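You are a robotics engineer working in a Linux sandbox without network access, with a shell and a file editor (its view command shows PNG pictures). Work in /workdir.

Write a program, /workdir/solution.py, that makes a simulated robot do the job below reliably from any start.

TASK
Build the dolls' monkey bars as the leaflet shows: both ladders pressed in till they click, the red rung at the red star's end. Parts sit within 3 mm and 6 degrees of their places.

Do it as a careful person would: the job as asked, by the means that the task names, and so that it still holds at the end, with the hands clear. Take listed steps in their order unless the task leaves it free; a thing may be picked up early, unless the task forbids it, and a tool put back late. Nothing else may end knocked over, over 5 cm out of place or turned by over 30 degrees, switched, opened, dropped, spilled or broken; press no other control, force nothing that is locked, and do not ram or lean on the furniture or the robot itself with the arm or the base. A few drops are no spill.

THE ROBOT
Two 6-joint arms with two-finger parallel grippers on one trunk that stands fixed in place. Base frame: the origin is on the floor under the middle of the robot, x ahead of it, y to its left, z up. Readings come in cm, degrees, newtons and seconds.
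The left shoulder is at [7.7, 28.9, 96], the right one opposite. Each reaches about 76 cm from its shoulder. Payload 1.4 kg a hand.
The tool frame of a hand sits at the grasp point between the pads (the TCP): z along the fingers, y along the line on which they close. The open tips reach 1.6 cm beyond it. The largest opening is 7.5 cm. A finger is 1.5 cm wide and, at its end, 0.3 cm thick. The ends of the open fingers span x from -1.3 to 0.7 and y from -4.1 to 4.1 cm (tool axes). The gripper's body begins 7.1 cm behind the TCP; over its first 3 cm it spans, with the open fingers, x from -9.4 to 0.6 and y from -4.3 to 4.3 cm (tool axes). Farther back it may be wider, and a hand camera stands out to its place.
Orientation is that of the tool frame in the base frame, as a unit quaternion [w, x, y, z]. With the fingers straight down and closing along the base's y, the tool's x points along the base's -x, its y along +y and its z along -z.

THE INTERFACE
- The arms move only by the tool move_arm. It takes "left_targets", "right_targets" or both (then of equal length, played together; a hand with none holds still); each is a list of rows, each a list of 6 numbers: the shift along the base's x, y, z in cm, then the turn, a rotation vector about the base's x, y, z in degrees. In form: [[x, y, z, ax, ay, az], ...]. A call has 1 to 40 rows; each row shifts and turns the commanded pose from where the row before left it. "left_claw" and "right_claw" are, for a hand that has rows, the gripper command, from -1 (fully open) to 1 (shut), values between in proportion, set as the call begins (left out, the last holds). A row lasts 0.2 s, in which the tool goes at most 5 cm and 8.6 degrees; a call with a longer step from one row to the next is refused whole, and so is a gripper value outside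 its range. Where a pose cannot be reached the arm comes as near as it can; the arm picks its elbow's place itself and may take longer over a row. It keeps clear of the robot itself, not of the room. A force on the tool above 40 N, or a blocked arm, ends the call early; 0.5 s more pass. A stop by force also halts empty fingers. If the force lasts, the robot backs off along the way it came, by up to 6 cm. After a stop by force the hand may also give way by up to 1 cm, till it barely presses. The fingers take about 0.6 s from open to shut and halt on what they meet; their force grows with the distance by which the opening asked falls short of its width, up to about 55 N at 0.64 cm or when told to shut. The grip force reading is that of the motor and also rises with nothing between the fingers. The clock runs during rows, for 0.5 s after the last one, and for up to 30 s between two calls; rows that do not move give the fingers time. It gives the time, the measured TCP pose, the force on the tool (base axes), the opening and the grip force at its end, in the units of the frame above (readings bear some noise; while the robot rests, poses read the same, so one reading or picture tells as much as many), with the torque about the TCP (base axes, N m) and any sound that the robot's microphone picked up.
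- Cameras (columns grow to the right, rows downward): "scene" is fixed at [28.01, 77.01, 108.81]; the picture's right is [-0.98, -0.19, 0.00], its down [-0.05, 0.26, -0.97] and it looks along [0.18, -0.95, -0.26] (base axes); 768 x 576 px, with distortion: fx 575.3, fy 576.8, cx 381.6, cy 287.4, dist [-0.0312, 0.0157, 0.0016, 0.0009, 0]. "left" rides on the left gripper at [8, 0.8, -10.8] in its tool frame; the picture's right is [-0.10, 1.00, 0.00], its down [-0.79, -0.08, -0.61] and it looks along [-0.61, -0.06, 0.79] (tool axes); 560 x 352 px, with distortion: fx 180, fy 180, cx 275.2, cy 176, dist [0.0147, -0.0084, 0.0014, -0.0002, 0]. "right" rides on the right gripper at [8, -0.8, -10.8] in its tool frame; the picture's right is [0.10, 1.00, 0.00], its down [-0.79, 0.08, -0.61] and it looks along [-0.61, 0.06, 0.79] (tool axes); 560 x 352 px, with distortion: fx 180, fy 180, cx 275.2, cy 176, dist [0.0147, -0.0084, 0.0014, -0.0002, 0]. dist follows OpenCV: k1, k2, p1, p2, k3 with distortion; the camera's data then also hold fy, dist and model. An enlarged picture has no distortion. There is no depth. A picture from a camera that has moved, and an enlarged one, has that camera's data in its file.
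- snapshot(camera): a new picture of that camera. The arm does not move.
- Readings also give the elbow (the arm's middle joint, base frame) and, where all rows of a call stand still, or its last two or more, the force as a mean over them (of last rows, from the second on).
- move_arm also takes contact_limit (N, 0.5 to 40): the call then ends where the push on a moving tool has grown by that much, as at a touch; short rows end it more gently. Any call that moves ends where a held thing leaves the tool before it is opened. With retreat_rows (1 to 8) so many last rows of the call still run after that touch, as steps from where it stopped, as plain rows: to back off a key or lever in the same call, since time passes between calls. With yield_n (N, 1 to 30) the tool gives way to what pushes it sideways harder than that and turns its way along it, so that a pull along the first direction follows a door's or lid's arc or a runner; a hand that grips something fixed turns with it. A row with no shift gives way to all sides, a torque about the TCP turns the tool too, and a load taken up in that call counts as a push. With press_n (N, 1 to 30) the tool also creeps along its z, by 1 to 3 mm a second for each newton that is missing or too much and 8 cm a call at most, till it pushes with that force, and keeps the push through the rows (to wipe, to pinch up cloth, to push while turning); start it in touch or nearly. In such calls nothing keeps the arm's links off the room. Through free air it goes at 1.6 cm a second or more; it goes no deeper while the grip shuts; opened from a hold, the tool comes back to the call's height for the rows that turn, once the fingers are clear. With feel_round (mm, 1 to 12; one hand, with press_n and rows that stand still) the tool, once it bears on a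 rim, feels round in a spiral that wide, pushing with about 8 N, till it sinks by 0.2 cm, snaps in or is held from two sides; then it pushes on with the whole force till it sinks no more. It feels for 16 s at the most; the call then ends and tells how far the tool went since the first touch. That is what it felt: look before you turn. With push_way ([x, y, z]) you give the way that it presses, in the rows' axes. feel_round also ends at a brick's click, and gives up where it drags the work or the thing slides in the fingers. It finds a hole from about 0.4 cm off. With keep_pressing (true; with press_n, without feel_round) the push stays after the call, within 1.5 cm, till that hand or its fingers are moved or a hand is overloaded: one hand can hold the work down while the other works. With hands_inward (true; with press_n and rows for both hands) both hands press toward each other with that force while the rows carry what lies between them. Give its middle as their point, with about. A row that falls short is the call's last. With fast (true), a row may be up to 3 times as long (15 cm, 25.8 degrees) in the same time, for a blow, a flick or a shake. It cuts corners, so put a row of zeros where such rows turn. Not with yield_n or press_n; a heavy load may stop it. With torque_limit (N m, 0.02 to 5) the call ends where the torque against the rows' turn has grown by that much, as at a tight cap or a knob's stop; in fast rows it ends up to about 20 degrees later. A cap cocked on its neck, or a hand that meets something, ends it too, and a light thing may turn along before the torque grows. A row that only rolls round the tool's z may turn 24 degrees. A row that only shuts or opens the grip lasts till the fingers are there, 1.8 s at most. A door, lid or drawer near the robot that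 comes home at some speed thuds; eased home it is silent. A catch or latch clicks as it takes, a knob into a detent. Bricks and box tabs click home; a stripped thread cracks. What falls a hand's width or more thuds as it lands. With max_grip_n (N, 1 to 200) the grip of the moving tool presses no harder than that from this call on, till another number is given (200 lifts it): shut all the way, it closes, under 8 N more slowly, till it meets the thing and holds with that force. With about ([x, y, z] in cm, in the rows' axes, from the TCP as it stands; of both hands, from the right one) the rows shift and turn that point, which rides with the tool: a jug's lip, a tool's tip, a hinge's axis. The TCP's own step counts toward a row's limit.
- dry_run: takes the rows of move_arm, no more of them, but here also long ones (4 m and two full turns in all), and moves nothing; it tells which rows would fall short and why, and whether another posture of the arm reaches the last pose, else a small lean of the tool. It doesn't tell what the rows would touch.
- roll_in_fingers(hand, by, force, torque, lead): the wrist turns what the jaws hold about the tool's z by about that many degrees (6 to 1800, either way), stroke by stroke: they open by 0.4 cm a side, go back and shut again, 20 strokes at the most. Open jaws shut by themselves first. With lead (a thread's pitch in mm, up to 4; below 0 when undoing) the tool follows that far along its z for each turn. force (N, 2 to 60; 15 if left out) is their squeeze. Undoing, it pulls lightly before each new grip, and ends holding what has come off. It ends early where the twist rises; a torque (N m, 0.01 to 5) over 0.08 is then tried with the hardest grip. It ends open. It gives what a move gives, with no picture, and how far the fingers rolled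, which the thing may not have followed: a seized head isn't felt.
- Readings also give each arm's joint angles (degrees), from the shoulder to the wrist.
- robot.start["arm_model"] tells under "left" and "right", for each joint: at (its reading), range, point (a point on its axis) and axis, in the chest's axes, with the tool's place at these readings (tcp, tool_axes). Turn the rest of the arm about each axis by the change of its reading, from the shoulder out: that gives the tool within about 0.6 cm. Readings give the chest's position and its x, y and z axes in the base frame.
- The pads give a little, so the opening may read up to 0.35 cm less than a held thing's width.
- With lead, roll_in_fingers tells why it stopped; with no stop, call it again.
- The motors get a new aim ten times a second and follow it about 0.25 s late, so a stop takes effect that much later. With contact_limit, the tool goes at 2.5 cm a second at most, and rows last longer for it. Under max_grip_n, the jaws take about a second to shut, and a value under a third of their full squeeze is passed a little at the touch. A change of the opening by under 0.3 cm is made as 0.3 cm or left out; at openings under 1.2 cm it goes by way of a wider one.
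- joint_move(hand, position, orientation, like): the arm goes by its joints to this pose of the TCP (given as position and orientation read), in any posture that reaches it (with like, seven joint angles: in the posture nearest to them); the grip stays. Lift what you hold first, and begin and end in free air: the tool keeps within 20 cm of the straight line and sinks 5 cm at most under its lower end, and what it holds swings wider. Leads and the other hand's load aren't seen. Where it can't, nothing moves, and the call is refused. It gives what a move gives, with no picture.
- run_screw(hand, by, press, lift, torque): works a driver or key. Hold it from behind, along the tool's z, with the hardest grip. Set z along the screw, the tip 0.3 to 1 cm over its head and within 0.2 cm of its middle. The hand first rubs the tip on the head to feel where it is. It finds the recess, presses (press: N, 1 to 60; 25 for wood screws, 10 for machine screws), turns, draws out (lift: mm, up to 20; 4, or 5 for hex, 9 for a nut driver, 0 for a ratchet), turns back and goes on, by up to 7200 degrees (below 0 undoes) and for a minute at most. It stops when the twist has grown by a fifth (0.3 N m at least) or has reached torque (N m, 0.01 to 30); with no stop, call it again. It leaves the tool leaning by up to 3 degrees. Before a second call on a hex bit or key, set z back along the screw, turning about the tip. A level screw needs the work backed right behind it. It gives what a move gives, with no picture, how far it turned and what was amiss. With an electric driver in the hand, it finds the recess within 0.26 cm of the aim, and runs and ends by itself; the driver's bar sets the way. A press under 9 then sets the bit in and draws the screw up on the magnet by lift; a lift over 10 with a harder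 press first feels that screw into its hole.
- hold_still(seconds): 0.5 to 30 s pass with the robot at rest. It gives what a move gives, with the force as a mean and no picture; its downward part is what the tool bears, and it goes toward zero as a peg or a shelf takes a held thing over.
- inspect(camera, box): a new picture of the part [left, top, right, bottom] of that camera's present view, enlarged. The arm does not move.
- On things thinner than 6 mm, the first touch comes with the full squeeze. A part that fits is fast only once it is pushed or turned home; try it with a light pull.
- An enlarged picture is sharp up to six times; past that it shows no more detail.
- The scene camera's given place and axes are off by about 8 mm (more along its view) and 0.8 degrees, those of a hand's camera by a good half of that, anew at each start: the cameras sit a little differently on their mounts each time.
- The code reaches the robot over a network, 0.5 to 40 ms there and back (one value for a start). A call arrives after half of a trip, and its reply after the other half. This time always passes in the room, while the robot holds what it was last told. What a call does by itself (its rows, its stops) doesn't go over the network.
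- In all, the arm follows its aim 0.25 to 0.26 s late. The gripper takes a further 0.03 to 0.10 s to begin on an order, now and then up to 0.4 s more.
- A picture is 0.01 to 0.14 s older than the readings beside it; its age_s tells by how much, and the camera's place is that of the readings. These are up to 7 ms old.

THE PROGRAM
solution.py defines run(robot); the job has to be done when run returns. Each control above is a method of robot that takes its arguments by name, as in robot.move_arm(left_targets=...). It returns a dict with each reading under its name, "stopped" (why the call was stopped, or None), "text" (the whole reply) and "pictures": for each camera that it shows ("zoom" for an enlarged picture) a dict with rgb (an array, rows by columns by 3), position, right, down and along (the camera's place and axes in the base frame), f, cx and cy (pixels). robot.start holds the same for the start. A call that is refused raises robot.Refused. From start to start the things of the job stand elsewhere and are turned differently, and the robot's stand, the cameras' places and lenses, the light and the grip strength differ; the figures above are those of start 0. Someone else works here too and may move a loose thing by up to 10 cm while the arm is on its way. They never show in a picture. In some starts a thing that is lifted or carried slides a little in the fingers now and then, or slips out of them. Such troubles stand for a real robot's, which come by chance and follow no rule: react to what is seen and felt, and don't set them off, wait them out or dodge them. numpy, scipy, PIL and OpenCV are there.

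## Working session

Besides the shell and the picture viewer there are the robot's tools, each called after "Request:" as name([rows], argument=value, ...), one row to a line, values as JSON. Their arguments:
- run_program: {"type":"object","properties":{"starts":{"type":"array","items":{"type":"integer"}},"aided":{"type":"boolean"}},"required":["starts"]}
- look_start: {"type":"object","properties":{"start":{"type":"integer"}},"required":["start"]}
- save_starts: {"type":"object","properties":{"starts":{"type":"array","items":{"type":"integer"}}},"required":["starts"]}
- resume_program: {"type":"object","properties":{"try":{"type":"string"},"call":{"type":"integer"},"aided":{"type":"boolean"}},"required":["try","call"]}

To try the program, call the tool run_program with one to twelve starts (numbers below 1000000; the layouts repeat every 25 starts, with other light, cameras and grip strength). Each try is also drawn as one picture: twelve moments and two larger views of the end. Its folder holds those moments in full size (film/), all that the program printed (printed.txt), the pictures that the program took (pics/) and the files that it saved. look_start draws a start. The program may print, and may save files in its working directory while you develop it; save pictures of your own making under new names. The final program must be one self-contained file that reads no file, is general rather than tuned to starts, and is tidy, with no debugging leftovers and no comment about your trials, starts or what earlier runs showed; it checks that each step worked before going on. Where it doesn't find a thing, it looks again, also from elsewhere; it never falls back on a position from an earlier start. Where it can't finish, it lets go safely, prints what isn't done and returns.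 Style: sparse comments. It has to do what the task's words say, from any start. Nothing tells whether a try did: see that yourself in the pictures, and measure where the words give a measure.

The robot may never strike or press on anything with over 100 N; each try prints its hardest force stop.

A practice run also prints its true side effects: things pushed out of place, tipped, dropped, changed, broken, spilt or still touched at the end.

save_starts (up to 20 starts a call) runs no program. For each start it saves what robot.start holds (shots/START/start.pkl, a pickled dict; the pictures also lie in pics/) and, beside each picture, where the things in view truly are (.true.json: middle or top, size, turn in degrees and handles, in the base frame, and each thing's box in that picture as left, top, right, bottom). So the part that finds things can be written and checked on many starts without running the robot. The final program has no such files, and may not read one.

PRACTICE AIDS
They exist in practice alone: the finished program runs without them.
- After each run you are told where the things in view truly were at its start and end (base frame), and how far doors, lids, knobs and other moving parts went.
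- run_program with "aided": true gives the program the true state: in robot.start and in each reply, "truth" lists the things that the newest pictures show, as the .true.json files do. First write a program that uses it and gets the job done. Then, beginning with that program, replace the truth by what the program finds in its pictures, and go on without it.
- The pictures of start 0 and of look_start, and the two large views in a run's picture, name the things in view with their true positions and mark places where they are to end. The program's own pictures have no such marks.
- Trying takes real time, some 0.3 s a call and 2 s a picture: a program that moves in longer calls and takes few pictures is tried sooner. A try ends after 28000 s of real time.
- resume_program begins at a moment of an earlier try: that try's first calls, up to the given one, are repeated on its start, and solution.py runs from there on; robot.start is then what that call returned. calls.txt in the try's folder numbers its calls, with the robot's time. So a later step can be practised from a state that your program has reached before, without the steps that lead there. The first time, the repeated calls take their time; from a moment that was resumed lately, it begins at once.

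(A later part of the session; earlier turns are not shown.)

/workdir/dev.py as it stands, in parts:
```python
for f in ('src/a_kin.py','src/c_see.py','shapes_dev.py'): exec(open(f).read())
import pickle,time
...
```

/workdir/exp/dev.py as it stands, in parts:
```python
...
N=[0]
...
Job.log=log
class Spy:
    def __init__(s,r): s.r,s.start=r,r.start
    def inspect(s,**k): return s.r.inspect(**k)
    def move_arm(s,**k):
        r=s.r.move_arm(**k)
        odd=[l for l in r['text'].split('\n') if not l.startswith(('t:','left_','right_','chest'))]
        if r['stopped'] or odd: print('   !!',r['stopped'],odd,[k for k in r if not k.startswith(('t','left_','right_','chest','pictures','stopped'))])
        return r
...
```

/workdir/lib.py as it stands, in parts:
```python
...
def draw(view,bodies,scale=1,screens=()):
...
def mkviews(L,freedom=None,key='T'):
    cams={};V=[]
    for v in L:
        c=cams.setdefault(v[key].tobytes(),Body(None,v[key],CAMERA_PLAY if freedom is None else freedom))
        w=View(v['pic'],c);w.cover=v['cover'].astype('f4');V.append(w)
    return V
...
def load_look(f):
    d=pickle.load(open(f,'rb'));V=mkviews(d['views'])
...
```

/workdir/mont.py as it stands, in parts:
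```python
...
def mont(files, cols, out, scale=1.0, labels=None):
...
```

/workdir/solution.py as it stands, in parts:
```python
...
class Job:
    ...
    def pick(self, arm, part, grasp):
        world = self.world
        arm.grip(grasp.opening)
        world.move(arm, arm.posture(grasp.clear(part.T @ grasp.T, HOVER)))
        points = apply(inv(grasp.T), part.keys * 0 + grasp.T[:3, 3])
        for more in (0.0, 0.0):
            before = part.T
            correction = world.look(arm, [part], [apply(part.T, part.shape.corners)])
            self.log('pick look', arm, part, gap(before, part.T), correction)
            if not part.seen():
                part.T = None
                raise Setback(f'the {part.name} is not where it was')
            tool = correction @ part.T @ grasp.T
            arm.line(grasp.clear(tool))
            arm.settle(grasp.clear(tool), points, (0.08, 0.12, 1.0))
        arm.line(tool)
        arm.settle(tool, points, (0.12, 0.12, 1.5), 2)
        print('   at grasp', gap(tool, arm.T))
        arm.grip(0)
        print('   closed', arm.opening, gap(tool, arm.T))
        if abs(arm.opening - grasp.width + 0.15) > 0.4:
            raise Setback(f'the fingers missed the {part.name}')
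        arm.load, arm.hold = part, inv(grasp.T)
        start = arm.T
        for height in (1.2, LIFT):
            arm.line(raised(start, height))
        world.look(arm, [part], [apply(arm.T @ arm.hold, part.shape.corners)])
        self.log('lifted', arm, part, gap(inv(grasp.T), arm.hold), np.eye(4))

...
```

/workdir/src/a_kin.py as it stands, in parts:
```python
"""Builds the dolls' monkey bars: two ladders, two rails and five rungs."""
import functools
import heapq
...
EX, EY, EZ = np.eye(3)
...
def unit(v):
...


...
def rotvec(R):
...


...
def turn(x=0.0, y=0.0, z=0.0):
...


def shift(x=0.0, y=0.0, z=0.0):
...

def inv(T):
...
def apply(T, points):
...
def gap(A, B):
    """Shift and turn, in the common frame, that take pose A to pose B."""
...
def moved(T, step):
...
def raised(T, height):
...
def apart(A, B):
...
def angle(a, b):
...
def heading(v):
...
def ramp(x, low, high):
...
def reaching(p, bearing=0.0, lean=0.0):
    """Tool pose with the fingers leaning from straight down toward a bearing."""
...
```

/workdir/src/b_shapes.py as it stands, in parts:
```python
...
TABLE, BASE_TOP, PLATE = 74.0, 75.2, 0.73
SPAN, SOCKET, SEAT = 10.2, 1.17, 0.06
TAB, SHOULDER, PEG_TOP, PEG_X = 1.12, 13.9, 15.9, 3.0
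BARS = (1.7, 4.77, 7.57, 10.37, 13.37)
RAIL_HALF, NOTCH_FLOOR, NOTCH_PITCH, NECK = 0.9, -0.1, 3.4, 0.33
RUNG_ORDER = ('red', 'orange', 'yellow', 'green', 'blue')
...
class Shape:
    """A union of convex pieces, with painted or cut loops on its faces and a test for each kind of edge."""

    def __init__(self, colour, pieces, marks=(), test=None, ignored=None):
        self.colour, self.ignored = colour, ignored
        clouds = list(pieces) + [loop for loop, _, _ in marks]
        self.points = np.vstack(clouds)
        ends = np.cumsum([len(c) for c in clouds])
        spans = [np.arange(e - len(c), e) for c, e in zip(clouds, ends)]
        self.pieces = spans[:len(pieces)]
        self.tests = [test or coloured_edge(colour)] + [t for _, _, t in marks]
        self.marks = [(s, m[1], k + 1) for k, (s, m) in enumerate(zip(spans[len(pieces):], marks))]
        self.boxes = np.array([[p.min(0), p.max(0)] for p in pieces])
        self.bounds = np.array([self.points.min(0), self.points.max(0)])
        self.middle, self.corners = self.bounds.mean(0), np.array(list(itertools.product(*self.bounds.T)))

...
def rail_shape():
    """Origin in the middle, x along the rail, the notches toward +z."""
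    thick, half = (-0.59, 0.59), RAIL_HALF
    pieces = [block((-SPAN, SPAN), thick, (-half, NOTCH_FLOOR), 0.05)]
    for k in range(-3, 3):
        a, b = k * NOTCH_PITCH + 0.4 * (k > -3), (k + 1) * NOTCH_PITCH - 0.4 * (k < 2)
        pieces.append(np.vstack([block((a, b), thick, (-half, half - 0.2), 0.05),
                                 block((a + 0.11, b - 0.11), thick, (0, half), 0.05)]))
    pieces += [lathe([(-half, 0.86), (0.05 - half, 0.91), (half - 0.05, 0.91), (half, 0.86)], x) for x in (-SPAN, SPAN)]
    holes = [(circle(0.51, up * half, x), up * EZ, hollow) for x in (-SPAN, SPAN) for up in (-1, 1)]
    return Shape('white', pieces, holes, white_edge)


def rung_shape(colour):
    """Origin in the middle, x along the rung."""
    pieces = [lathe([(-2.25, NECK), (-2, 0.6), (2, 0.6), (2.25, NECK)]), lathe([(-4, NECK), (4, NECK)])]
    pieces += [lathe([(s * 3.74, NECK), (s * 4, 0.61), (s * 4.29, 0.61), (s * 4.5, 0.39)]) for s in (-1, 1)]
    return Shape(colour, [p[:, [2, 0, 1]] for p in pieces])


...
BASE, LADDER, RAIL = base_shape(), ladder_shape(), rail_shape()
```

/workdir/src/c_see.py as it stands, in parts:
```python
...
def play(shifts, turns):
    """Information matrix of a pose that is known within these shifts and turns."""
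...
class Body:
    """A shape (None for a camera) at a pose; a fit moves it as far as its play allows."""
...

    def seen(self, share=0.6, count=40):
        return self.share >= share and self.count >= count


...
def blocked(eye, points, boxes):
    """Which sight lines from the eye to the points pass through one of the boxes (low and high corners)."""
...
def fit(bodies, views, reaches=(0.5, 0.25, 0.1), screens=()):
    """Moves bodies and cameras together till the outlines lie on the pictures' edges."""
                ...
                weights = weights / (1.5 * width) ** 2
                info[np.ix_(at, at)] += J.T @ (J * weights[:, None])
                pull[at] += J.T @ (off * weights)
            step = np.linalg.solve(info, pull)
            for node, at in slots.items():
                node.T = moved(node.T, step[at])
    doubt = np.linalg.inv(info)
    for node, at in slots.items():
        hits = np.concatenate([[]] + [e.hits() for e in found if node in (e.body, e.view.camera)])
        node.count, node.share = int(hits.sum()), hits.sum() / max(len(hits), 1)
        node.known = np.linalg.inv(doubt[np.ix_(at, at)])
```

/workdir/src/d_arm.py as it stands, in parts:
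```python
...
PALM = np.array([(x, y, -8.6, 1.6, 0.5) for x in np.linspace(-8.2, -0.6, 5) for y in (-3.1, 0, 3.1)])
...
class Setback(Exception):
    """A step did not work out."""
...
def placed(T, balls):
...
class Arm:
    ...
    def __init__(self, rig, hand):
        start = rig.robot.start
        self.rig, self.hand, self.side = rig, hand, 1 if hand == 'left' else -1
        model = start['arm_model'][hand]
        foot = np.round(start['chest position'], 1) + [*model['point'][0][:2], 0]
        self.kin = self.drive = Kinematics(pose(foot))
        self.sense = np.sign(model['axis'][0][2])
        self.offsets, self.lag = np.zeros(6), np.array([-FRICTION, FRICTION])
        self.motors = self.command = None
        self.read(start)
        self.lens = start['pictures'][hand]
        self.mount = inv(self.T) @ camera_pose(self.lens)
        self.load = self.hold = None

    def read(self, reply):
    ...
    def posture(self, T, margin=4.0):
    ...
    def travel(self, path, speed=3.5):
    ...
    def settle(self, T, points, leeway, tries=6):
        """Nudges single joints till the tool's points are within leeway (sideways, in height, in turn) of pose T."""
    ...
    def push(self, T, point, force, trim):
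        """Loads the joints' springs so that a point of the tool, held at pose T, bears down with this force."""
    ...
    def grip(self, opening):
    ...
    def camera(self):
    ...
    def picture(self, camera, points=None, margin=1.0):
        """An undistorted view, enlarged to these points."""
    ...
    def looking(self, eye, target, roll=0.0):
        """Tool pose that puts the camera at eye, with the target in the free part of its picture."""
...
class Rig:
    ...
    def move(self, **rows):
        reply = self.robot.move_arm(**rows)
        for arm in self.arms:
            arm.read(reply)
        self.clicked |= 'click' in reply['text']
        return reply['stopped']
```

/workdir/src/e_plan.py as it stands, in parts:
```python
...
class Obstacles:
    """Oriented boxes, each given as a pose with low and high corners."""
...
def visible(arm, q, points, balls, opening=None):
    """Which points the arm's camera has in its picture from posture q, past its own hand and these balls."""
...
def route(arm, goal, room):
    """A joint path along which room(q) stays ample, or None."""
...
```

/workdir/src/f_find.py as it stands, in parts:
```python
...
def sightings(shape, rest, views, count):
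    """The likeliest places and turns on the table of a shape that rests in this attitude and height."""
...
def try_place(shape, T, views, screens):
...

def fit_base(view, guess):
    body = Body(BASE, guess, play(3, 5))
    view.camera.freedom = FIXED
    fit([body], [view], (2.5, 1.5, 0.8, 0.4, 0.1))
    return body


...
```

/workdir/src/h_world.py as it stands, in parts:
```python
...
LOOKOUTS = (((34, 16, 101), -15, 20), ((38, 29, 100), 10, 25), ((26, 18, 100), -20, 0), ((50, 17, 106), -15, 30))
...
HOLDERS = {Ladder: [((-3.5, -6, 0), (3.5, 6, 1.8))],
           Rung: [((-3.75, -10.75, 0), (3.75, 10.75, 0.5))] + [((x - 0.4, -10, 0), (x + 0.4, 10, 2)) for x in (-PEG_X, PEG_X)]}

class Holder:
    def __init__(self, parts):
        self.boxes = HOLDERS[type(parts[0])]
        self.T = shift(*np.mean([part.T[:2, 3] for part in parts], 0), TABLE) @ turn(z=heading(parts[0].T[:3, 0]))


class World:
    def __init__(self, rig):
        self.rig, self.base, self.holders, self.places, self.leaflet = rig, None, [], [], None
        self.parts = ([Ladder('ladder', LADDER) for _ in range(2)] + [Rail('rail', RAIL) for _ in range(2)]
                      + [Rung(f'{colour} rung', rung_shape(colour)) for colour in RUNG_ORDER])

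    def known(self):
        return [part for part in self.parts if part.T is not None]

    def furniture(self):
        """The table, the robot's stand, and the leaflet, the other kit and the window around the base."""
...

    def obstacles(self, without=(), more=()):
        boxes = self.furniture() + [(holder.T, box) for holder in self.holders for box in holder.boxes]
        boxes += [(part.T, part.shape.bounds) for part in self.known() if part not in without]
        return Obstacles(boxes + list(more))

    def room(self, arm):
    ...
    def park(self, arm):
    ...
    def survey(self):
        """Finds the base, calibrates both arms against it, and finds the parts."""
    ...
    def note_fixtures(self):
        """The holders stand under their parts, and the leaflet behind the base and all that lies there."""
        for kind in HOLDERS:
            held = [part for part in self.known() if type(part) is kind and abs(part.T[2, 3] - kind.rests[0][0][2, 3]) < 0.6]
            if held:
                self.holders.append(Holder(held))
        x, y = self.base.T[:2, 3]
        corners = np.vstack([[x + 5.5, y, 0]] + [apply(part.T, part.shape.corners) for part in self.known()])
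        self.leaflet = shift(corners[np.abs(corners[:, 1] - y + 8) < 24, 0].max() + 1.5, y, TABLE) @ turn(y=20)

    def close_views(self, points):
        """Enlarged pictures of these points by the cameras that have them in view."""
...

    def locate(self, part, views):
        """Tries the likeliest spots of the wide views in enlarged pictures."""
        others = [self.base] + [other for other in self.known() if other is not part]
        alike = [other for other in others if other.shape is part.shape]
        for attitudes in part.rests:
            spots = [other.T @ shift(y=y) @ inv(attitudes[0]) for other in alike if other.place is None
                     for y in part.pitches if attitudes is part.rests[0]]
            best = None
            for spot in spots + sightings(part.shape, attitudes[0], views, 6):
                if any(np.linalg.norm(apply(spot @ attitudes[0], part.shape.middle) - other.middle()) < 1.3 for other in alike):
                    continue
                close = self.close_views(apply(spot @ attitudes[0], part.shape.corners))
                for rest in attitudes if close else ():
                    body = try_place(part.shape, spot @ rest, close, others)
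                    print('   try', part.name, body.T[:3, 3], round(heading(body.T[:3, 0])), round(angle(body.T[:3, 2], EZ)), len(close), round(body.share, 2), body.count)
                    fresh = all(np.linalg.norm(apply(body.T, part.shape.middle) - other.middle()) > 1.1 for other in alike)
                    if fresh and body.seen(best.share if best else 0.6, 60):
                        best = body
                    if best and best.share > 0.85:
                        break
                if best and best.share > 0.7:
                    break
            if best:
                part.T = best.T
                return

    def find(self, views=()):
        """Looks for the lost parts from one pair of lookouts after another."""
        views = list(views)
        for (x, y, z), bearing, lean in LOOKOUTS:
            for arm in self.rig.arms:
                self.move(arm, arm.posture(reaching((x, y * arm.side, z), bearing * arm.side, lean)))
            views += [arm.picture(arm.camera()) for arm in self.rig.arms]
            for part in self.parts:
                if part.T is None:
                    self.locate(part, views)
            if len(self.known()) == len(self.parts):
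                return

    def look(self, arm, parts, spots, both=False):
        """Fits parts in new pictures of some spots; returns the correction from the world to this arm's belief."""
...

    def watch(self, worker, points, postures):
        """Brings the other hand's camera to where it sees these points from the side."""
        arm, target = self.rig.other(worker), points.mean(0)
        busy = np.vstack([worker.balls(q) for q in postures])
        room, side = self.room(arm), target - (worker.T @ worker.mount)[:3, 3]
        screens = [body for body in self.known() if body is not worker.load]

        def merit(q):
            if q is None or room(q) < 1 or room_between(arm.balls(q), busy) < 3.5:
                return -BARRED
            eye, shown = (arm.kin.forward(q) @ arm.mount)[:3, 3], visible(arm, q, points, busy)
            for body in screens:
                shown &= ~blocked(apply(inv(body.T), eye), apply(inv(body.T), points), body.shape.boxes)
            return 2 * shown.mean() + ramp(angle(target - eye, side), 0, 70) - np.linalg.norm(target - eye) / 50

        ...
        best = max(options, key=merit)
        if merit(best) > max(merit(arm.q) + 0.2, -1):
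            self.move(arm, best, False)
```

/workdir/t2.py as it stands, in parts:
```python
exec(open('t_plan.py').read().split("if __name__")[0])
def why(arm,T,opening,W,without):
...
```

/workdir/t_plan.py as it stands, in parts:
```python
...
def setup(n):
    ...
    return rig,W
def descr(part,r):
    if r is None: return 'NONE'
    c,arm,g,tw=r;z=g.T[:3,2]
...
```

```bash
cd /workdir && cat > src/g_parts.py <<'EOF'


# ---------------------------------------------------------------- the parts, their places and how to hold them

TIP_CORNER = np.array([0.6, 0, 1.55])
HALF_TURNS = (np.eye(4), turn(z=180))
CUBE = np.array(list(itertools.product((-1, 1), repeat=3)))


class Grasp:
    """A tool pose in a part's frame, the way (tool axes) off the part, the width held and the opening around it."""

    def __init__(self, T, away, width, opening, cost=0.0):
        self.T, self.away, self.width, self.opening, self.cost = T, np.asarray(away), width, opening, cost

    def clear(self, tool, more=0.0):
        return tool @ pose(self.away + unit(self.away) * more)


def pinch(frame, lean, depth, top, *jaws):
    """Grasp that closes along a frame's y, the fingertips at this depth under its origin; top is the part's."""
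    R = reaching((0, 0, 0), 0, lean)[:3, :3]
    corner = np.array([0.55 * math.sin(math.radians(lean)) - 0.6 * math.cos(math.radians(lean)), 0, -depth])
    return Grasp(frame @ pose(corner - R @ TIP_CORNER, R), R[2] * (depth + top + 0.45), *jaws)


def along(p, x):
    """Pose with this x and its z as nearly up as can be."""
    y = unit(np.cross(EZ, x))
    return pose(p, np.column_stack([x, y, np.cross(x, y)]))


def nearest(poses, T):
    return min(poses, key=lambda other: apart(other, T)[1])


class Part(Body):
    """A part of the kit: T is None while it is lost, and place is set while it sits in the build.

    Each kind gives: rests, the attitudes in which it may lie; keys, the points that go in first; entry, how far they
    go in; leeway, how well they have to be lined up; force, the hardest push it may need; details, what to enlarge.
    """
    twins, details, clicks = HALF_TURNS, (), False

    def __init__(self, name, shape):
        super().__init__(shape, None)
        self.name, self.place, self.holder = name, None, None

    def middle(self):
        return apply(self.T, self.shape.middle)

    def matched(self, T):
        """The one of the poses alike to T that is turned as the part is."""
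        return nearest([T @ half for half in HALF_TURNS], self.T)

    def misfit(self, T):
        """How far the part's keys and middle are from where they would be at pose T."""
        points = np.vstack([self.keys, self.shape.middle])
        return apply(self.T, points) - apply(self.matched(T), points)


class Ladder(Part):
    flat = shift(z=TABLE + 0.6) @ turn(x=90) @ shift(z=-PEG_TOP / 2)
    rests = [[shift(z=TABLE + 0.7), shift(z=TABLE)], [flat, turn(z=180) @ flat]]
    balls = np.array([(x, 0, z, 1.1, 0.3) for x in (-2.7, 0, 2.7) for z in np.linspace(1.1, 15, 8)])
    keys, details = np.array([[-2.4, 0, 0], [2.4, 0, 0]]), [CUBE * (3, 1.2, 1.5) + (0, 0, 1.5)]
    entry, leeway, force, clicks = 1.0, 0.05, 27, True

    def grasps(self, T):
        if T[2, 2] > 0.7:
            for half, z, lean in itertools.product(HALF_TURNS, BARS[2:], (55, 62, 70, 77)):
                tool = half @ reaching((-0.8, 0, z + 0.1), 0, lean)
                yield Grasp(tool, (0, 0, -5.6), 1.2, 3.4, abs(lean - 70) / 40 + (z - BARS[2]) / 10)
            return
        face = turn(x=-90 * np.sign(T[2, 1]))
        for half, lean, z in itertools.product(HALF_TURNS, (0, 15, 30, 40, 48), BARS[2:4]):
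            yield pinch(shift(z=z) @ face @ half, lean, 0.4, 0.6, 0.7, 2.2)
            for x in (-3, 3) if lean < 20 else ():
                yield pinch(shift(x, 0, z + 1.4) @ face @ turn(z=90) @ half, lean, 0.4, 0.6, 1.3, 3.0, 0.5)

    def stopovers(self):
        """Attitudes to let go in on the table, each with the one it comes to rest in."""
        rests = self.rests[0][1:] if self.T[2, 2] > 0.7 else self.rests[1] + [T @ turn(z=180) for T in self.rests[1]]
        return [(raised(rest, 0.05), rest) for rest in rests]


class Rail(Part):
    rests = [[shift(z=TABLE + RAIL_HALF) @ turn(x=roll) for roll in (0, 180, 90, -90)]]
    balls = np.array([(x, 0, 0, 0.9, 0.3) for x in np.linspace(-SPAN, SPAN, 13)])
    keys, details = np.array([[-SPAN, 0, -RAIL_HALF], [SPAN, 0, -RAIL_HALF]]), [CUBE * 2.5 + (x, 0, 1) for x in (-SPAN, SPAN)]
    entry, leeway, force = PEG_TOP - SHOULDER, 0.07, 6

    @staticmethod
    def roll(T):
        return 90 * round(math.degrees(math.atan2(T[2, 1], T[2, 2])) / 90)

    def grasps(self, T):
        roll = self.roll(T)
        for half, lean, x in itertools.product(HALF_TURNS, (0, 15, 28, 36, 40, 44, 48, 51), (-5.1, -1.7, 1.7, 5.1)):
            frame, cost = shift(x) @ turn(x=-roll) @ half, abs(x) / 8
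            if roll == 0 and lean > 20:
                yield pinch(frame @ turn(z=90), lean, -NOTCH_FLOOR - 0.1, RAIL_HALF, 2.6, 2.97, cost)
            yield pinch(frame, lean, 0.5, RAIL_HALF, *((1.8, 2.8) if roll % 180 else (1.2, 2.4)), cost + 0.3)

    def stopovers(self):
        """A rail that lies wrong is let go aslant, so that it tips over by a quarter turn."""
        roll, upright = self.roll(self.T), self.rests[0][0]
        tipped = [(raised(upright @ turn(x=roll + 55 * way), 1.0), upright @ turn(x=roll + 90 * way))
                  for way in (-1, 1) if abs((roll + 90 * way + 180) % 360 - 180) < abs(roll)]
        return tipped + [(raised(upright @ turn(x=roll), 0.15), upright @ turn(x=roll))]


class Rung(Part):
    rests = [[shift(z=TABLE + 1.6)], [shift(z=TABLE + 0.61)], [shift(z=BASE_TOP + 0.61)]]
    twins = [half @ turn(x=spin) for half in HALF_TURNS for spin in (0, -12, 12, -24, 24, -34, 34)]
    balls = np.array([(x, 0, 0, 0.61, 0.3) for x in np.linspace(-3.9, 3.9, 7)])
    keys = np.array([[-PEG_X, 0, 0], [PEG_X, 0, 0]])
    entry, leeway, force = RAIL_HALF - NOTCH_FLOOR, 0.1, 3

    def grasps(self, T):
        for half, lean in itertools.product(HALF_TURNS, (0, 15, 28, 36, 42, 47, 51)):
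            frame = inv(T) @ along(T[:3, 3], T[:3, 0]) @ half
            yield pinch(frame, lean, 0.6 if T[2, 3] > TABLE + 1.2 else 0.42, 0.61, 1.2, 2.5)

    def matched(self, T):
        T = nearest([T @ half for half in HALF_TURNS], along(self.T[:3, 3], self.T[:3, 0]))
        return T @ turn(x=rotvec(inv(T) @ self.T)[0])

    def stopovers(self):
        return [(raised(self.rests[1][0], 0.1), self.rests[1][0])]


class Place:
    """A place in the build, given in the base's frame, with the places that carry it."""

    def __init__(self, name, base, local, supports=()):
        self.name, self.base, self.local, self.supports, self.part = name, base, local, supports, None

    def pose(self):
        """Where a part belongs here, as its supports stand."""
        if not self.supports or not all(place.part for place in self.supports):
            return self.base.T @ self.local
        a, b = (apply(nearest([place.part.T @ half for half in HALF_TURNS], self.base.T @ place.local),
                      apply(inv(place.local), self.local[:3, 3]) * [1, 0, 1]) for place in self.supports)
        return along((a + b) / 2, unit(b - a))


def places_on(base):
    """The leaflet's steps in order."""
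    ladders = [Place('ladder', base, shift(0, y, SEAT)) for y in (-SPAN, SPAN)]
    height = SEAT + SHOULDER + RAIL_HALF
    rails = [Place('rail', base, shift(x, 0, height) @ turn(z=90), ladders) for x in (PEG_X, -PEG_X)]
    rungs = [Place(f'{colour} rung', base, shift(0, (2 - k) * NOTCH_PITCH, height + NOTCH_FLOOR + NECK), rails[::-1])
             for k, colour in enumerate(RUNG_ORDER)]
    return ladders + rails + rungs
EOF
cat > src/i_choose.py <<'EOF'


# ---------------------------------------------------------------- choosing a hand and a grasp

HOVER, LIFT, AWKWARD, BARRED = 2.5, 3.5, 3.5, 1e3
SPOTS = [shift(x, y) @ turn(z=yaw) for x in (33, 38, 43) for y in range(-24, 25, 6) for yaw in range(0, 180, 15)]
Transfer = collections.namedtuple('Transfer', 'cost part arm grasp goal twin place')


def strain(arm, poses, opening, obstacles):
    """How awkward these tool poses are for an arm; BARRED where one is out of reach or blocked."""
    postures = [arm.posture(T, 5) for T in poses]
    if any(q is None for q in postures):
        return BARRED
    room = min(obstacles.room(arm.balls(q, opening)[5:]) for q in postures)
    slack = min(arm.slack(q) for q in postures)
    return BARRED if room < 0 else 2 * ramp(room, 0.6, 0) ** 2 + 3 * ramp(slack, 35, 5) ** 2


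def handling(arm, grasp, T, obstacles, rise=LIFT):
    """The strain of taking or leaving a part at pose T."""
    tool = T @ grasp.T
    return strain(arm, (tool, grasp.clear(tool, HOVER), raised(tool, rise)), grasp.opening, obstacles)


def holds(arms, part, T):
    """All ways (cost, arm, grasp) to hold a part that lies at pose T."""
    itself = Obstacles([(np.eye(4), part.shape.bounds)])
    return [(grasp.cost, arm, grasp) for grasp in part.grasps(T) if itself.room(placed(grasp.T, PALM)) > 0 for arm in arms]


def pickups(ways, T, obstacles):
    ways = [(cost + handling(arm, grasp, T, obstacles), arm, grasp) for cost, arm, grasp in ways]
    return [way for way in ways if way[0] < BARRED]


def cheapest(transfers):
    return min((t for t in transfers if t and t.cost < BARRED), key=lambda t: t.cost, default=None)


def deliver(part, ways, goal, obstacles, place=None):
    """The cheapest transfer of a part, held in one of these ways, to a goal; or None."""
    best, rise = None, part.entry + HOVER if place else LIFT
    for cost, arm, grasp in sorted(ways, key=lambda way: way[0]):
        for twin in part.twins if best is None or cost < best.cost else ():
            total = cost + handling(arm, grasp, goal @ twin, obstacles, rise) + (1 - twin[2, 2]) * 8
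            best = cheapest([best, Transfer(total, part, arm, grasp, goal, twin, place)])
    return best


def stopover(world, part, ways, place, ahead=()):
    """The cheapest transfer to a free spot of the table from which the part can go on to its place; or None."""
    now, then = world.obstacles([part]), world.obstacles([part], ahead)
    things, options = Obstacles(world.boxes([part])[1:] + list(ahead)), []
    for rank, (release, rest) in enumerate(part.stopovers() if ways else ()):
        onward = [deliver(part, [way], place.pose(), then, place) for way in holds(world.rig.arms, part, rest)]
        onward = sorted((t[:1] + t[2:4] for t in onward if t), key=lambda way: way[0])[:12]
        for spot in SPOTS:
            T = spot @ rest
            if things.room(placed(T, part.balls)) > 2 and apart(T, part.matched(T) if rank else T)[0] < 1:
                aimless = 20 + 4 * rank + np.linalg.norm(spot[:2, 3] - (38, 0)) / 5
                options.append((min([aimless] + [way[0] for way in pickups(onward, T, then)]), spot @ release))
    best = None
    for later, goal in sorted(options, key=lambda option: option[0]):
        if best and later + 0.5 > best.cost:
            break
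        best = cheapest([best, deliver(part, [(cost + later, arm, grasp) for cost, arm, grasp in ways], goal, now)])
    return best


def plan(world, part, place, ahead=()):
    """The next transfer that brings a part toward its place, with these boxes standing by then; or None."""
    ways, then = holds(world.rig.arms, part, part.T), world.obstacles([part], ahead)
    direct = deliver(part, pickups(ways, part.T, then), place.pose(), then, place)
    if direct and direct.cost < AWKWARD:
        return direct
    detour = stopover(world, part, pickups(ways, part.T, world.obstacles([part])), place, ahead)
    return cheapest([direct, detour and detour._replace(cost=detour.cost + AWKWARD / 2)])
EOF
python3 - <<'EOF'
s=open('src/i_choose.py').read()
s=s.replace(" and apart(T, part.matched(T) if rank else T)[0] < 1:",":")
open('src/i_choose.py','w').write(s)
s=open('src/a_kin.py').read()
s=s.replace("import functools","import collections\nimport functools")
open('src/a_kin.py','w').write(s)

s=open('src/d_arm.py').read()
s=s.replace("self.clicked |= 'click' in reply['text']","self.clicked |= any(word in str(reply.get('heard')) for word in ('snap', 'click'))")
open('src/d_arm.py','w').write(s)

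s=open('src/b_shapes.py').read()
s=s.replace("def __init__(self, colour, pieces, marks=(), test=None, ignored=None):\n        self.colour, self.ignored = colour, ignored","def __init__(self, colour, pieces, marks=(), test=None, ignored=None, ends=()):\n        self.colour, self.ignored, self.ends = colour, ignored, ends")
s=s.replace("ends = np.cumsum([len(c) for c in clouds])","stops = np.cumsum([len(c) for c in clouds])").replace("zip(clouds, ends)","zip(clouds, stops)")
s=s.replace("Shape('white', pieces, holes, white_edge)","Shape('white', pieces, holes, white_edge, ends=(-SPAN - 0.5, SPAN + 0.5))")
s=s.replace("return Shape(colour, [p[:, [2, 0, 1]] for p in pieces])","return Shape(colour, [p[:, [2, 0, 1]] for p in pieces], ends=(-4.5, 4.5))")
open('src/b_shapes.py','w').write(s)

s=open('src/c_see.py').read()
s=s.replace("""        hits = np.concatenate([[]] + [e.hits() for e in found if node in (e.body, e.view.camera)])
        node.count, node.share = int(hits.sum()), hits.sum() / max(len(hits), 1)
""","""        own = [edges for edges in found if node in (edges.body, edges.view.camera)]
        hits = np.concatenate([[]] + [edges.hits() for edges in own])
        node.count, node.share = int(hits.sum()), hits.sum() / max(len(hits), 1)
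        for end in node.shape.ends if node.shape and own else ():
            there = hits[np.abs(np.concatenate([edges.local[:, 0] for edges in own]) - end) < 1.2]
            node.share = min(node.share, there.mean() + 0.25 if len(there) > 9 else 1)
""")
s=s.replace("def seen(self, share=0.6, count=40):","def seen(self, share=0.6, count=35):")
open('src/c_see.py','w').write(s)

s=open('src/f_find.py').read()
s=s.replace('''def fit_base(''','''def hunt(body, views, screens):
    """The best fit of a body from many starts around its anchor, with the cameras left where they are."""
    centre, best = pose(body.shape.middle), body
    views = [copy.copy(view) for view in views]
    for view in views:
        view.camera = Body(None, view.camera.T)
    steps = [sign * axis for axis in np.eye(3) for sign in (-1, 1)]
    seeds = [pose(1.3 * step) for step in steps] + [turn(*(size * step)) for size in (10, 24) for step in steps]
    seeds += [pose(1.3 * step) @ turn(y=by) for step in steps for by in (-10, 10)] + [shift(x) for x in (-3.4, 3.4)]
    for seed in seeds:
        tried = Body(body.shape, body.anchor @ centre @ seed @ inv(centre), play(1, 8))
        fit([tried], views, (1.2, 0.6, 0.3, 0.1), screens)
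        if tried.seen(best.share):
            best = tried
        if best.seen(0.8):
            break
    return best


def fit_base(''')
open('src/f_find.py','w').write(s)
s=open('src/a_kin.py').read()
s=s.replace("import functools","import copy\nimport functools")
open('src/a_kin.py','w').write(s)

s=open('src/h_world.py').read()
a=s.index('class Holder');b=s.index('class World')
s=s[:a]+'''def footing(T):
    return shift(*T[:2, 3], TABLE) @ turn(z=heading(T[:3, 0]))


class Holder:
    """The stand that some parts come in; it is known only by them."""

    def __init__(self, parts):
        self.boxes = HOLDERS[type(parts[0])]
        self.T = footing(pose(np.mean([part.T[:3, 3] for part in parts], 0), parts[0].T[:3, :3]))
        self.seats = {part: inv(self.T) @ footing(part.T) for part in parts}
        for part in parts:
            part.holder = self

    @staticmethod
    def bears(part):
        return type(part) in HOLDERS and abs(part.T[2, 3] - part.rests[0][0][2, 3]) < 0.45 and part.T[2, 2] > 0.9

    def follow(self, part):
        self.T = nearest([footing(part.T) @ half @ inv(self.seats[part]) for half in HALF_TURNS], self.T)


'''+s[b:]
s=s.replace('''    def obstacles(self, without=(), more=()):
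        boxes = self.furniture() + [(holder.T, box) for holder in self.holders for box in holder.boxes]
        boxes += [(part.T, part.shape.bounds) for part in self.known() if part not in without]
        return Obstacles(boxes + list(more))
''','''    def boxes(self, without=()):
        boxes = self.furniture() + [(holder.T, box) for holder in self.holders for box in holder.boxes]
        return boxes + list(self.unsure.values()) + [(part.T, part.shape.bounds) for part in self.known() if part not in without]

    def obstacles(self, without=(), more=()):
        return Obstacles(self.boxes(without) + list(more))

    def lose(self, part):
        """Forgets where a part is, and the others in its holder; the arms keep off where they may now be."""
        for lost in [other for other in self.known() if other is part or part.holder and other.holder is part.holder]:
            if lost.holder:
                self.unsure[lost] = (footing(lost.T), ((-12, -12, 0), (12, 12, lost.shape.bounds[1, 2] + 2)))
            if lost.place:
                lost.place.part = None
            self.last_seen[lost], lost.T, lost.place = lost.T, None, None
''')
s=s.replace("self.rig, self.base, self.holders, self.places, self.leaflet = rig, None, [], [], None","self.rig, self.base, self.leaflet = rig, None, None\n        self.holders, self.places, self.unsure, self.last_seen = [], [], {}, {}")
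s=s.replace("held = [part for part in self.known() if type(part) is kind and abs(part.T[2, 3] - kind.rests[0][0][2, 3]) < 0.6]","held = [part for part in self.known() if type(part) is kind and Holder.bears(part)]")
a=s.index('    def locate');b=s.index('    def watch')
s=s[:a]+'''    def locate(self, part, views):
        """Tries the likeliest spots of the wide views in enlarged pictures."""
        others = [self.base] + self.known()
        taken = [other.middle() for other in self.known() if other.shape is part.shape]

        def fresh(T):
            return all(np.linalg.norm(apply(T, part.shape.middle) - p) > 1.1 for p in taken)

        def candidates():
            if part in self.last_seen:
                yield [self.last_seen[part]]
            spots = [sightings(part.shape, attitudes[0], views, 6) for attitudes in part.rests]
            for rank in range(6):
                for attitudes, found in zip(part.rests, spots):
                    yield from ([spot @ rest for rest in attitudes] for spot in found[rank:rank + 1])

        best = None
        for poses in candidates():
            close = self.close_views(apply(poses[0], part.shape.corners)) if fresh(poses[0]) else None
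            for T in poses if close else ():
                body = try_place(part.shape, T, close, others)
                print('   try', part.name, body.T[:3, 3], round(heading(body.T[:3, 0])), round(angle(body.T[:3, 2], EZ)), len(close), round(body.share, 2), body.count)
                if fresh(body.T) and body.seen(best.share + 0.02 if best else 0.58, 60):
                    best = body
                if best and best.share > 0.88:
                    break
            if best and best.share > 0.72:
                break
        if best:
            part.T = best.T
            self.unsure.pop(part, None)
            if part.holder and Holder.bears(part):
                part.holder.follow(part)
            else:
                part.holder = None

    def find(self, views=()):
        """Looks for the lost parts from one pair of lookouts after another."""
        views = list(views)
        for (x, y, z), bearing, lean in LOOKOUTS:
            for arm in self.rig.arms:
                q = arm.posture(reaching((x, y * arm.side, z), bearing * arm.side, lean))
                if self.room(arm)(q) > 0:
                    self.move(arm, q)
            views += [arm.picture(arm.camera()) for arm in self.rig.arms]
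            for part in self.parts:
                if part.T is None:
                    self.locate(part, views)
            if len(self.known()) == len(self.parts):
                break
        self.unsure.clear()

    def look(self, arm, part, spots, both=False):
        """Fits a part and the build in new pictures of some spots; tells whether the part was seen."""
        cameras = {viewer: viewer.camera() for viewer in (arm, self.rig.other(arm))[:1 + both]}
        views = [viewer.picture(camera, points) for viewer, camera in cameras.items() for points in spots
                 if visible(viewer, viewer.q, points, self.rig.other(viewer).balls()).mean() > 0.2]
        built = [other for other in self.known() if other.place and other is not part and both]
        for other in built:
            other.anchor, other.freedom = other.matched(other.place.pose()), play(0.06, 0.4) if other.clicks else play(0.12, 1)
        part.T = part.anchor = arm.T @ arm.hold if part is arm.load else part.T
        part.freedom = play(0.6, 4) if part is arm.load or both else play((0.7, 0.7, 0.3), (2, 2, 4))
        bodies = [part] + built + [self.base] * both
        before, screens = {body: body.T for body in bodies}, [b for b in [self.base] + self.known() if b not in bodies]
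        fit(bodies, views, (0.8, 0.4, 0.2, 0.1), screens)
        if views and not part.seen(0.68):
            part.T = part.anchor = hunt(part, views, bodies[1:] + screens).T
            fit(bodies, views, (0.4, 0.2, 0.1), screens)
        for body in bodies:
            body.T = body.T if body.seen(0.55) else before[body]
        arm.drift = cameras[arm].anchor @ inv(cameras[arm].T) if cameras[arm].seen(0.5) else np.eye(4)
        if part is arm.load and part.seen(0.55):
            arm.hold = inv(arm.T) @ arm.drift @ part.T
        self.views = views
        return part.seen(0.55)

'''+s[b:]
s=s.replace('''        if merit(best) > max(merit(arm.q) + 0.2, -1):
            self.move(arm, best, False)''','''        path = route(arm, best, room) if merit(best) > max(merit(arm.q) + 0.2, -1) else None
        if path:
            arm.travel(path)''')
open('src/h_world.py','w').write(s)
s=open('src/d_arm.py').read()
s=s.replace("        self.load = self.hold = None\n","        self.load = self.hold = self.grasp = None\n        self.drift = np.eye(4)\n")
open('src/d_arm.py','w').write(s)
EOF
cat > src/j_job.py <<'EOF'


# ---------------------------------------------------------------- the job

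FLEX, NEAR, SEATED = 0.04, 0.3, 0.28
PUSHES = (3, 6, 9, 12, 15, 18, 21, 23, 25, 27)
TRIES = 8


class Job:
    def __init__(self, robot):
        self.rig = Rig(robot)
        self.world = World(self.rig)
        self.setbacks = collections.Counter()

    def build(self):
        world = self.world
        while True:
            place = next((place for place in world.places if place.part is None), None)
            if self.setbacks[place] >= TRIES:
                return
            try:
                if not world.places:
                    world.survey()
                elif place:
                    self.advance(place)
                elif self.inspect():
                    return
            except Setback as setback:
                print(f'{place.name if place else "looking"}: {setback}')
                self.setbacks[place] += 1
                self.back_off()

    def advance(self, place):
        """Makes the next transfer toward filling a place."""
        world = self.world
        for arm in self.rig.arms:
            if arm.load:
                return self.put_away(arm)
        if len(world.known()) < len(world.parts):
            world.find()
        transfer = self.clear_the_way(place) or cheapest(
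            plan(world, part, place) for part in world.known() if part.name == place.name and not part.place)
        if transfer is None:
            for part in world.known():
                if part.name == place.name and not part.place:
                    world.lose(part)
            raise Setback('none was found within reach')
        self.note(transfer)
        self.pick(transfer)
        if transfer.place:
            self.mount(transfer)
        else:
            self.setbacks[place] += 0.5
            self.set_down(transfer)

    def clear_the_way(self, place):
        """A transfer that fetches a rail from where the ladders would shut it in; or None."""
        world = self.world
        if place.name != 'ladder' or self.setbacks[place] > 2:
            return None
        ladders, rails = world.places[:2], world.places[2:4]
        ahead = [(step.pose(), LADDER.bounds) for step in ladders]
        for part in world.known():
            if isinstance(part, Rail) and part.T[0, 3] > world.base.T[0, 3]:
                transfer = plan(world, part, rails[0], ahead)
                if transfer and not transfer.place:
                    return transfer
        return None

    def sight(self, arm, part, grasp):
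        """Looks at a loose part; returns the tool pose that takes it."""
        expected = part.T
        found = self.world.look(arm, part, [apply(part.T, part.shape.corners)])
        self.log('sight', arm, part, gap(expected, part.T))
        if not found:
            self.world.lose(part)
            raise Setback(f'the {part.name} is no longer where it was')
        if np.abs(part.misfit(expected)).max() > 1.5:
            self.world.lose(part)
            raise Setback(f'the {part.name} has been moved')
        return arm.drift @ part.T @ grasp.T

    def pick(self, transfer):
        world, (part, arm, grasp) = self.world, transfer[1:4]
        arm.grip(grasp.opening)
        world.move(arm, arm.posture(grasp.clear(part.T @ grasp.T, HOVER)))
        arm.grasp, tips = grasp, np.array([[0, -1, 1], [0, 1, 1]])
        tool = self.sight(arm, part, grasp)
        arm.line(grasp.clear(tool))
        tool = self.sight(arm, part, grasp)
        arm.settle(grasp.clear(tool), tips, (0.08, 0.15, 1.0))
        arm.line(tool)
        arm.settle(tool, tips, (0.12, 0.12, 1.5), 3)
        arm.grip(0)
        print('   closed', arm.opening, gap(tool, arm.T))
        if abs(arm.opening - grasp.width + 0.12) > 0.35:
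            raise Setback(f'the fingers missed the {part.name}')
        arm.load, arm.hold, start = part, inv(arm.T) @ tool @ inv(grasp.T), arm.T
        for height in (1.2, LIFT):
            arm.line(raised(start, height))
        part.holder = None
        before = arm.hold
        found = world.look(arm, part, [apply(arm.T @ arm.hold, part.shape.corners)])
        self.log('lifted', arm, part, gap(before, arm.hold))

    def aim(self, transfer):
        """Looks at the held part and its place with both cameras; returns the tool pose that seats it."""
        _, part, arm, _, _, twin, place = transfer
        goal, before = place.pose(), arm.hold
        whole = np.vstack([apply(T, part.shape.corners) for T in (goal, arm.T @ arm.hold)])
        found = self.world.look(arm, part, [apply(goal, points) for points in part.details] + [whole], True)
        self.log('aim', arm, part, gap(before, arm.hold), place)
        if not found:
            raise Setback(f'the held {part.name} was not seen')
        return arm.drift @ place.pose() @ twin @ inv(arm.hold)

    def line_up(self, transfer, bias):
        """Brings the held part to just above its place; returns the tool pose that seats it."""
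        part, arm = transfer.part, transfer.arm
        for _ in range(5):
            tool = moved(self.aim(transfer), bias)
            keys = apply(arm.hold, part.keys)
            off = apply(arm.T, keys) - apply(raised(tool, part.entry), keys)
            close = off[:, 2].max() < 1.6 and np.abs(off[:, :2]).max() < 0.7
            there = off[:, 2].max() < NEAR + 0.3 and np.abs(off[:, :2]).max() < 0.25
            if not there:
                arm.line(raised(tool, part.entry + (NEAR if close else 1.0)))
            if close:
                print('   settle', arm.settle(raised(tool, part.entry + NEAR), keys, (part.leeway, 0.15, 1.0)))
            if there:
                return tool
        raise Setback(f'the {part.name} could not be lined up')

    def insert(self, transfer, tool, on_rim):
        """Lowers the part and presses it home; on the rim of its place it is pressed with on_rim at most."""
        part, arm = transfer.part, transfer.arm
        lag, trim, force = arm.lag.copy(), np.zeros(6), 0
        for height in np.linspace(part.entry, 0, round(part.entry / 0.6) + 1)[1:]:
            arm.line(raised(tool, height))
            print('   down', round(height, 2), gap(tool, arm.T), arm.force)
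        for harder in PUSHES:
            height = arm.T[2, 3] - tool[2, 3] + FLEX * force
            home = self.rig.clicked if part.clicks else height < 0.2
            if home or harder > min(part.force, on_rim if height > part.entry - 0.35 else math.inf):
                break
            force = harder
            arm.push(tool, apply(arm.hold, part.keys.mean(0)), force, trim)
            print('   push', force, gap(tool, arm.T), arm.force, self.rig.clicked)
            trim += 0.6 * gap(arm.T, tool) * [1, 1, 0, 1, 1, 1]
        if force:
            arm.push(tool, np.zeros(3), 0, np.zeros(6))
        arm.lag = lag

    def mount(self, transfer):
        world, (_, part, arm, grasp, _, twin, place) = self.world, transfer
        tool = place.pose() @ twin @ inv(arm.hold)
        world.move(arm, arm.posture(raised(tool, part.entry + HOVER)))
        ends = np.vstack([apply(place.pose(), part.keys + [0, 0, part.entry + up]) for up in (0.2, 1.5)])
        world.watch(arm, ends, [arm.q, arm.posture(tool), arm.posture(grasp.clear(tool, HOVER))])
        bias, self.rig.clicked = np.zeros(3), False
        for attempt in range(6):
            self.insert(transfer, self.line_up(transfer, bias), 9 if attempt < 3 else part.force)
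            tool = self.aim(transfer)
            off = part.misfit(place.pose())
            if off[:, 2].max() < SEATED and (self.rig.clicked or not part.clicks):
                break
            arm.line(raised(tool, part.entry + NEAR))
            if part.clicks and arm.T[2, 3] - tool[2, 3] < 0.5 and off[:, 2].max() < SEATED:
                arm.push(tool, np.zeros(3), 0, np.zeros(6))
                break
            bias = np.clip(bias - 0.6 * off[:2].mean(0) * [1, 1, 0], -0.1, 0.1)
        else:
            raise Setback(f'the {part.name} would not go in')
        self.release(arm)
        if not self.check(arm, part, place):
            raise Setback(f'the {part.name} does not sit in its place')

    def release(self, arm):
        grasp, tool, arm.load = arm.grasp, arm.T, None
        arm.grip(grasp.opening)
        arm.line(grasp.clear(tool))
        arm.line(grasp.clear(tool, HOVER))
        arm.grasp = None

    def check(self, arm, part, place):
        """Looks whether a part sits in a place, and notes it."""
        found = self.world.look(arm, part, [apply(part.T, part.shape.corners)], True)
        self.log('check', arm, part, part.misfit(place.pose()).ravel(), place)
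        seated = found and np.linalg.norm(part.misfit(place.pose()), axis=1).max() < SEATED
        part.place, place.part = (place, part) if seated else (None, None)
        if not found:
            self.world.lose(part)
        return seated

    def set_down(self, transfer):
        world, (_, part, arm, _, goal, twin, _) = self.world, transfer
        world.move(arm, arm.posture(raised(goal @ twin @ inv(arm.hold), LIFT)))
        world.look(arm, part, [apply(arm.T @ arm.hold, part.shape.corners)])
        tool = goal @ twin @ inv(arm.hold)
        arm.line(raised(tool, 0.6))
        arm.settle(raised(tool, 0.6), apply(arm.hold, part.keys), (0.4, 0.15, 1.0), 3)
        arm.line(tool)
        part.T = arm.T @ arm.hold
        self.release(arm)
        if not world.look(arm, part, [apply(part.T, part.shape.corners)]) or part.T[2, 2] < 0.95:
            world.lose(part)
        self.log('set down', arm, part, [])

    def put_away(self, arm):
        """Sets a part that is still in the hand down where it can be taken anew."""
        part, grasp = arm.load, copy.copy(arm.grasp)
        self.world.look(arm, part, [apply(arm.T @ arm.hold, part.shape.corners)])
        grasp.T = inv(arm.hold)
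        place = next(place for place in self.world.places[::-1] if place.name == part.name)
        transfer = stopover(self.world, part, [(0, arm, grasp)], place)
        if transfer is None:
            raise Setback(f'no free spot for the {part.name}')
        self.set_down(transfer)

    def back_off(self):
        """After a setback: lifts what is still held, or takes an empty hand off the part."""
        for arm in self.rig.arms:
            try:
                if arm.load and arm.opening < arm.grasp.width - 0.5:
                    arm.load.T, arm.load.holder = arm.T @ arm.hold, None
                    self.world.lose(arm.load)
                    arm.load = arm.grasp = None
                if arm.load:
                    arm.line(raised(arm.T, arm.load.entry + 1))
                elif arm.grasp:
                    self.release(arm)
            except Setback:
                arm.grasp = arm.grasp if arm.load else None

    def inspect(self):
        """Checks the finished build from both sides."""
        world, middle = self.world, apply(self.world.base.T, (0, 0, 11))
        for arm in self.rig.arms:
            world.move(arm, arm.posture(arm.looking(middle + (-19, 19 * arm.side, 17), middle)))
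        if all([self.check(self.rig.arms[0], place.part, place) for place in world.places]):
            return True
        raise Setback('a part has left its place')

    def finish(self):
        for arm in self.rig.arms:
            try:
                self.world.park(arm)
            except Setback as setback:
                print(f'the {arm.hand} arm is not parked: {setback}')
        missing = [place.name for place in self.world.places if place.part is None]
        print('Not done: ' + ', '.join(missing or ['everything']) if missing or not self.world.places else 'Done.')

    def log(self, *what):
        pass

    def note(self, *what):
        pass


def run(robot):
    job = Job(robot)
    job.build()
    job.finish()
EOF
python3 - <<'EOF'
s=open('exp/dev.py').read()
a=s.index('def log');b=s.index('class Spy')
s=s[:a]+'''def log(self,what,arm,part,d,place=None):
    N[0]+=1;W=self.world;bodies=[W.base]+W.known()
    print(f'  {N[0]} {what} {part.name} s{part.share:.2f}/{part.count} d',d,*(['off',part.misfit(place.pose())[:2].ravel()] if what=='aim' else []),'cams',*[f'{c.share:.2f}/{c.count}' for c in {v.camera:v for v in W.views}])
    pickle.dump(dict(views=[dict(pic=dict(rgb=cv2.imencode('.jpg',(v.rgb*255).round().astype('u1'),[1,97])[1],f=v.f,cx=v.centre[0],cy=v.centre[1]),T=v.camera.T,anchor=v.camera.anchor,cover=cv2.imencode('.png',np.minimum(v.cover*4,255).astype('u1'))[1]) for v in W.views],bodies=[(getattr(b,'name','base'),b.T) for b in bodies]),open(f'look{N[0]:03d}.pkl','wb'))
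Job.log=log
def note(self,t):
    print(f'== t{self.rig.robot.t:.0f} c{self.rig.robot.n}',t.part.name,t.arm.hand,'cost',round(t.cost,1),t.grasp.T[:3,3],'lean',round(angle(t.grasp.T[:3,2],-t.part.T[2,:3])),'w',t.grasp.width,'spin',round(angle(t.twin[:3,2],EZ)),'from',t.part.middle(),'' if t.place else ('stopover',t.goal[:3,3],round(heading(t.goal[:3,0]))))
Job.note=note
class Spy:
    def __init__(s,r): s.r,s.start,s.n,s.t,s.Refused=r,r.start,0,0,r.Refused
    def inspect(s,**k): s.n+=1;return s.r.inspect(**k)
    def move_arm(s,**k):
        r=s.r.move_arm(**k);s.n+=1;s.t=r['t']
        odd=[l for l in r['text'].split('\\n') if not l.startswith(('t:','left','right','chest'))]
        if r['stopped'] or odd: print('   !!',s.n,odd)
        return r
import builtins
LOG=[]
def print(*a,**k):
    line=' '.join(map(str,a));open('log.txt','a').write(line+'\\n')
    if not line.startswith((' ','==')): LOG.append(line[:160] if 'Traceback' not in line else line[-600:])
def run(robot):
    t=time.time();job=Job(Spy(robot))
    try: job.build();job.finish()
    except Exception: print(traceback.format_exc())
    print('time',round(time.time()-t))
    builtins.print('\\n'.join(LOG)[-900:])
'''
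open('exp/dev.py','w').write(s)
s=open('lib.py').read()
s=s.replace("        c=cams.setdefault(","        if v['pic']['rgb'].ndim<3:\n            v['pic']['rgb']=cv2.imdecode(v['pic']['rgb'],1);x=cv2.imdecode(v['cover'],0)/4.;x[x>63]=1e3;v['cover']=x\n        c=cams.setdefault(")
s+='''
def show_looks(run,ns,cols=3,out='v/a.png',which=None):
    ims,L=[],[]
    for n in ns:
        B,V=load_look(f'/workdir/runs/{run}/look{n:03d}.pkl')
        for k,v in enumerate(V):
            if which is None or k in which: ims.append(draw(v,B));L.append(f'{n}.{k}')
    mont(ims,cols,out,labels=L)
'''
open('lib.py','w').write(s)
s=open('t_plan.py').read()
a=s.index('def descr')
s=s[:a]+'''def descr(t):
    if t is None: return 'NONE'
    z=t.grasp.T[:3,2]
    return f"{t.arm.hand[0]}{t.cost:.1f} l{angle(z,-EZ):.0f}"+('w' if t.part.name=='rail' and t.grasp.width<2 else '')+(f"s{angle(t.twin[:3,2],EZ):.0f}" if t.twin[2,2]<.99 else '')+(f"z{t.grasp.T[2,3]:.0f}" if t.part.name=='ladder' else '')+('' if t.place else f' VIA {t.part.name} {t.goal[:2,3]} {heading(t.goal[:3,0]):.0f}')
if __name__=='__main__':
  for n in map(int,sys.argv[1:]) if sys.argv[1:] else range(25):
    rig,W=setup(n);out=[];t0=time.time();job=Job(rig.robot);job.rig,job.world=rig,W
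    for pl in W.places:
      for k in range(4):
        t=job.clear_the_way(pl) or cheapest(plan(W,p,pl) for p in W.known() if p.name==pl.name and not p.place);out.append(descr(t))
        if t is None: break
        t.part.T=t.goal
        if t.place: t.part.place=pl;pl.part=t.part;break
    print(n,round(time.time()-t0),'|'.join(out))
'''
open('t_plan.py','w').write(s)
EOF
./mk.sh exp/dev.py; python3 t_plan.py 0 2 3 6 7 8 16 17 22 23
```

```text
0 0 l0.0 l70z8|l0.2 l62z8|r0.2 l48|l1.2 l36|r2.2 l51|r1.0 l47|r0.6 l42|r0.3 l42|r0.2 l36
2 1 l2.4 l44 VIA rail [ 33. -24.] 45|l0.9 l55z10|l0.7 l55z10|l0.2 l48|l0.2 l40|r1.7 l51|r0.7 l47|r0.4 l42|r0.3 l42|r0.2 l36
3 1 r2.3 l40 VIA rail [ 33. -24.] 30|l0.0 l70z8|l0.2 l62z8|r0.2 l48|l0.2 l40|r1.2 l51|r0.6 l47|r0.3 l42|r0.3 l36|r0.2 l36
6 2 r0.2 l62z8|l0.9 l55z10|l0.2 l48|r1.4 l48w|r1.6 l51|l0.3 l42|r0.3 l42|r0.3 l42|r0.2 l36
7 1 r2.2 l36 VIA rail [ 33. -24.] 30|l0.0 l70z8|l0.0 l70z8|r0.2 l48|l0.2 l36|r1.3 l51|r0.6 l47|r0.3 l42|r0.3 l36|r0.2 l36
8 3 l0.0 l70z8|l0.2 l62z8|r0.6 l44|l2.4 l48w|r2.2 l51|r1.0 l47|r0.6 l42|r0.3 l42|r0.2 l36
16 9 r4.6 l51 VIA rail [33. 24.] 0|l0.8 l70z10|l0.7 l55z10|r1.0 l51|l0.2 l48|r5.4 l42 VIA red rung [43. 12.] 15|l1.1 l47|l1.1 l51|r1.2 l51|r0.7 l47|r0.6 l47
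17 1 r2.2 l36 VIA rail [ 33. -24.] 30|l0.0 l70z8|l0.0 l70z8|l0.2 l48|l0.7 l36|r1.2 l51|r0.6 l47|r0.3 l42|r0.2 l36|r0.2 l36
22 0 l0.8 l62z8|l0.7 l55z10|r0.2 l48|NONE|r0.2 l51|r0.2 l47|r0.2 l42|r0.2 l42|r0.2 l42
23 0 l0.0 l70z8|l0.7 l55z10|l0.2 l48|r0.2 l44|r2.3 l51|r1.5 l47|r0.6 l42|r0.4 l42|r0.2 l36
```

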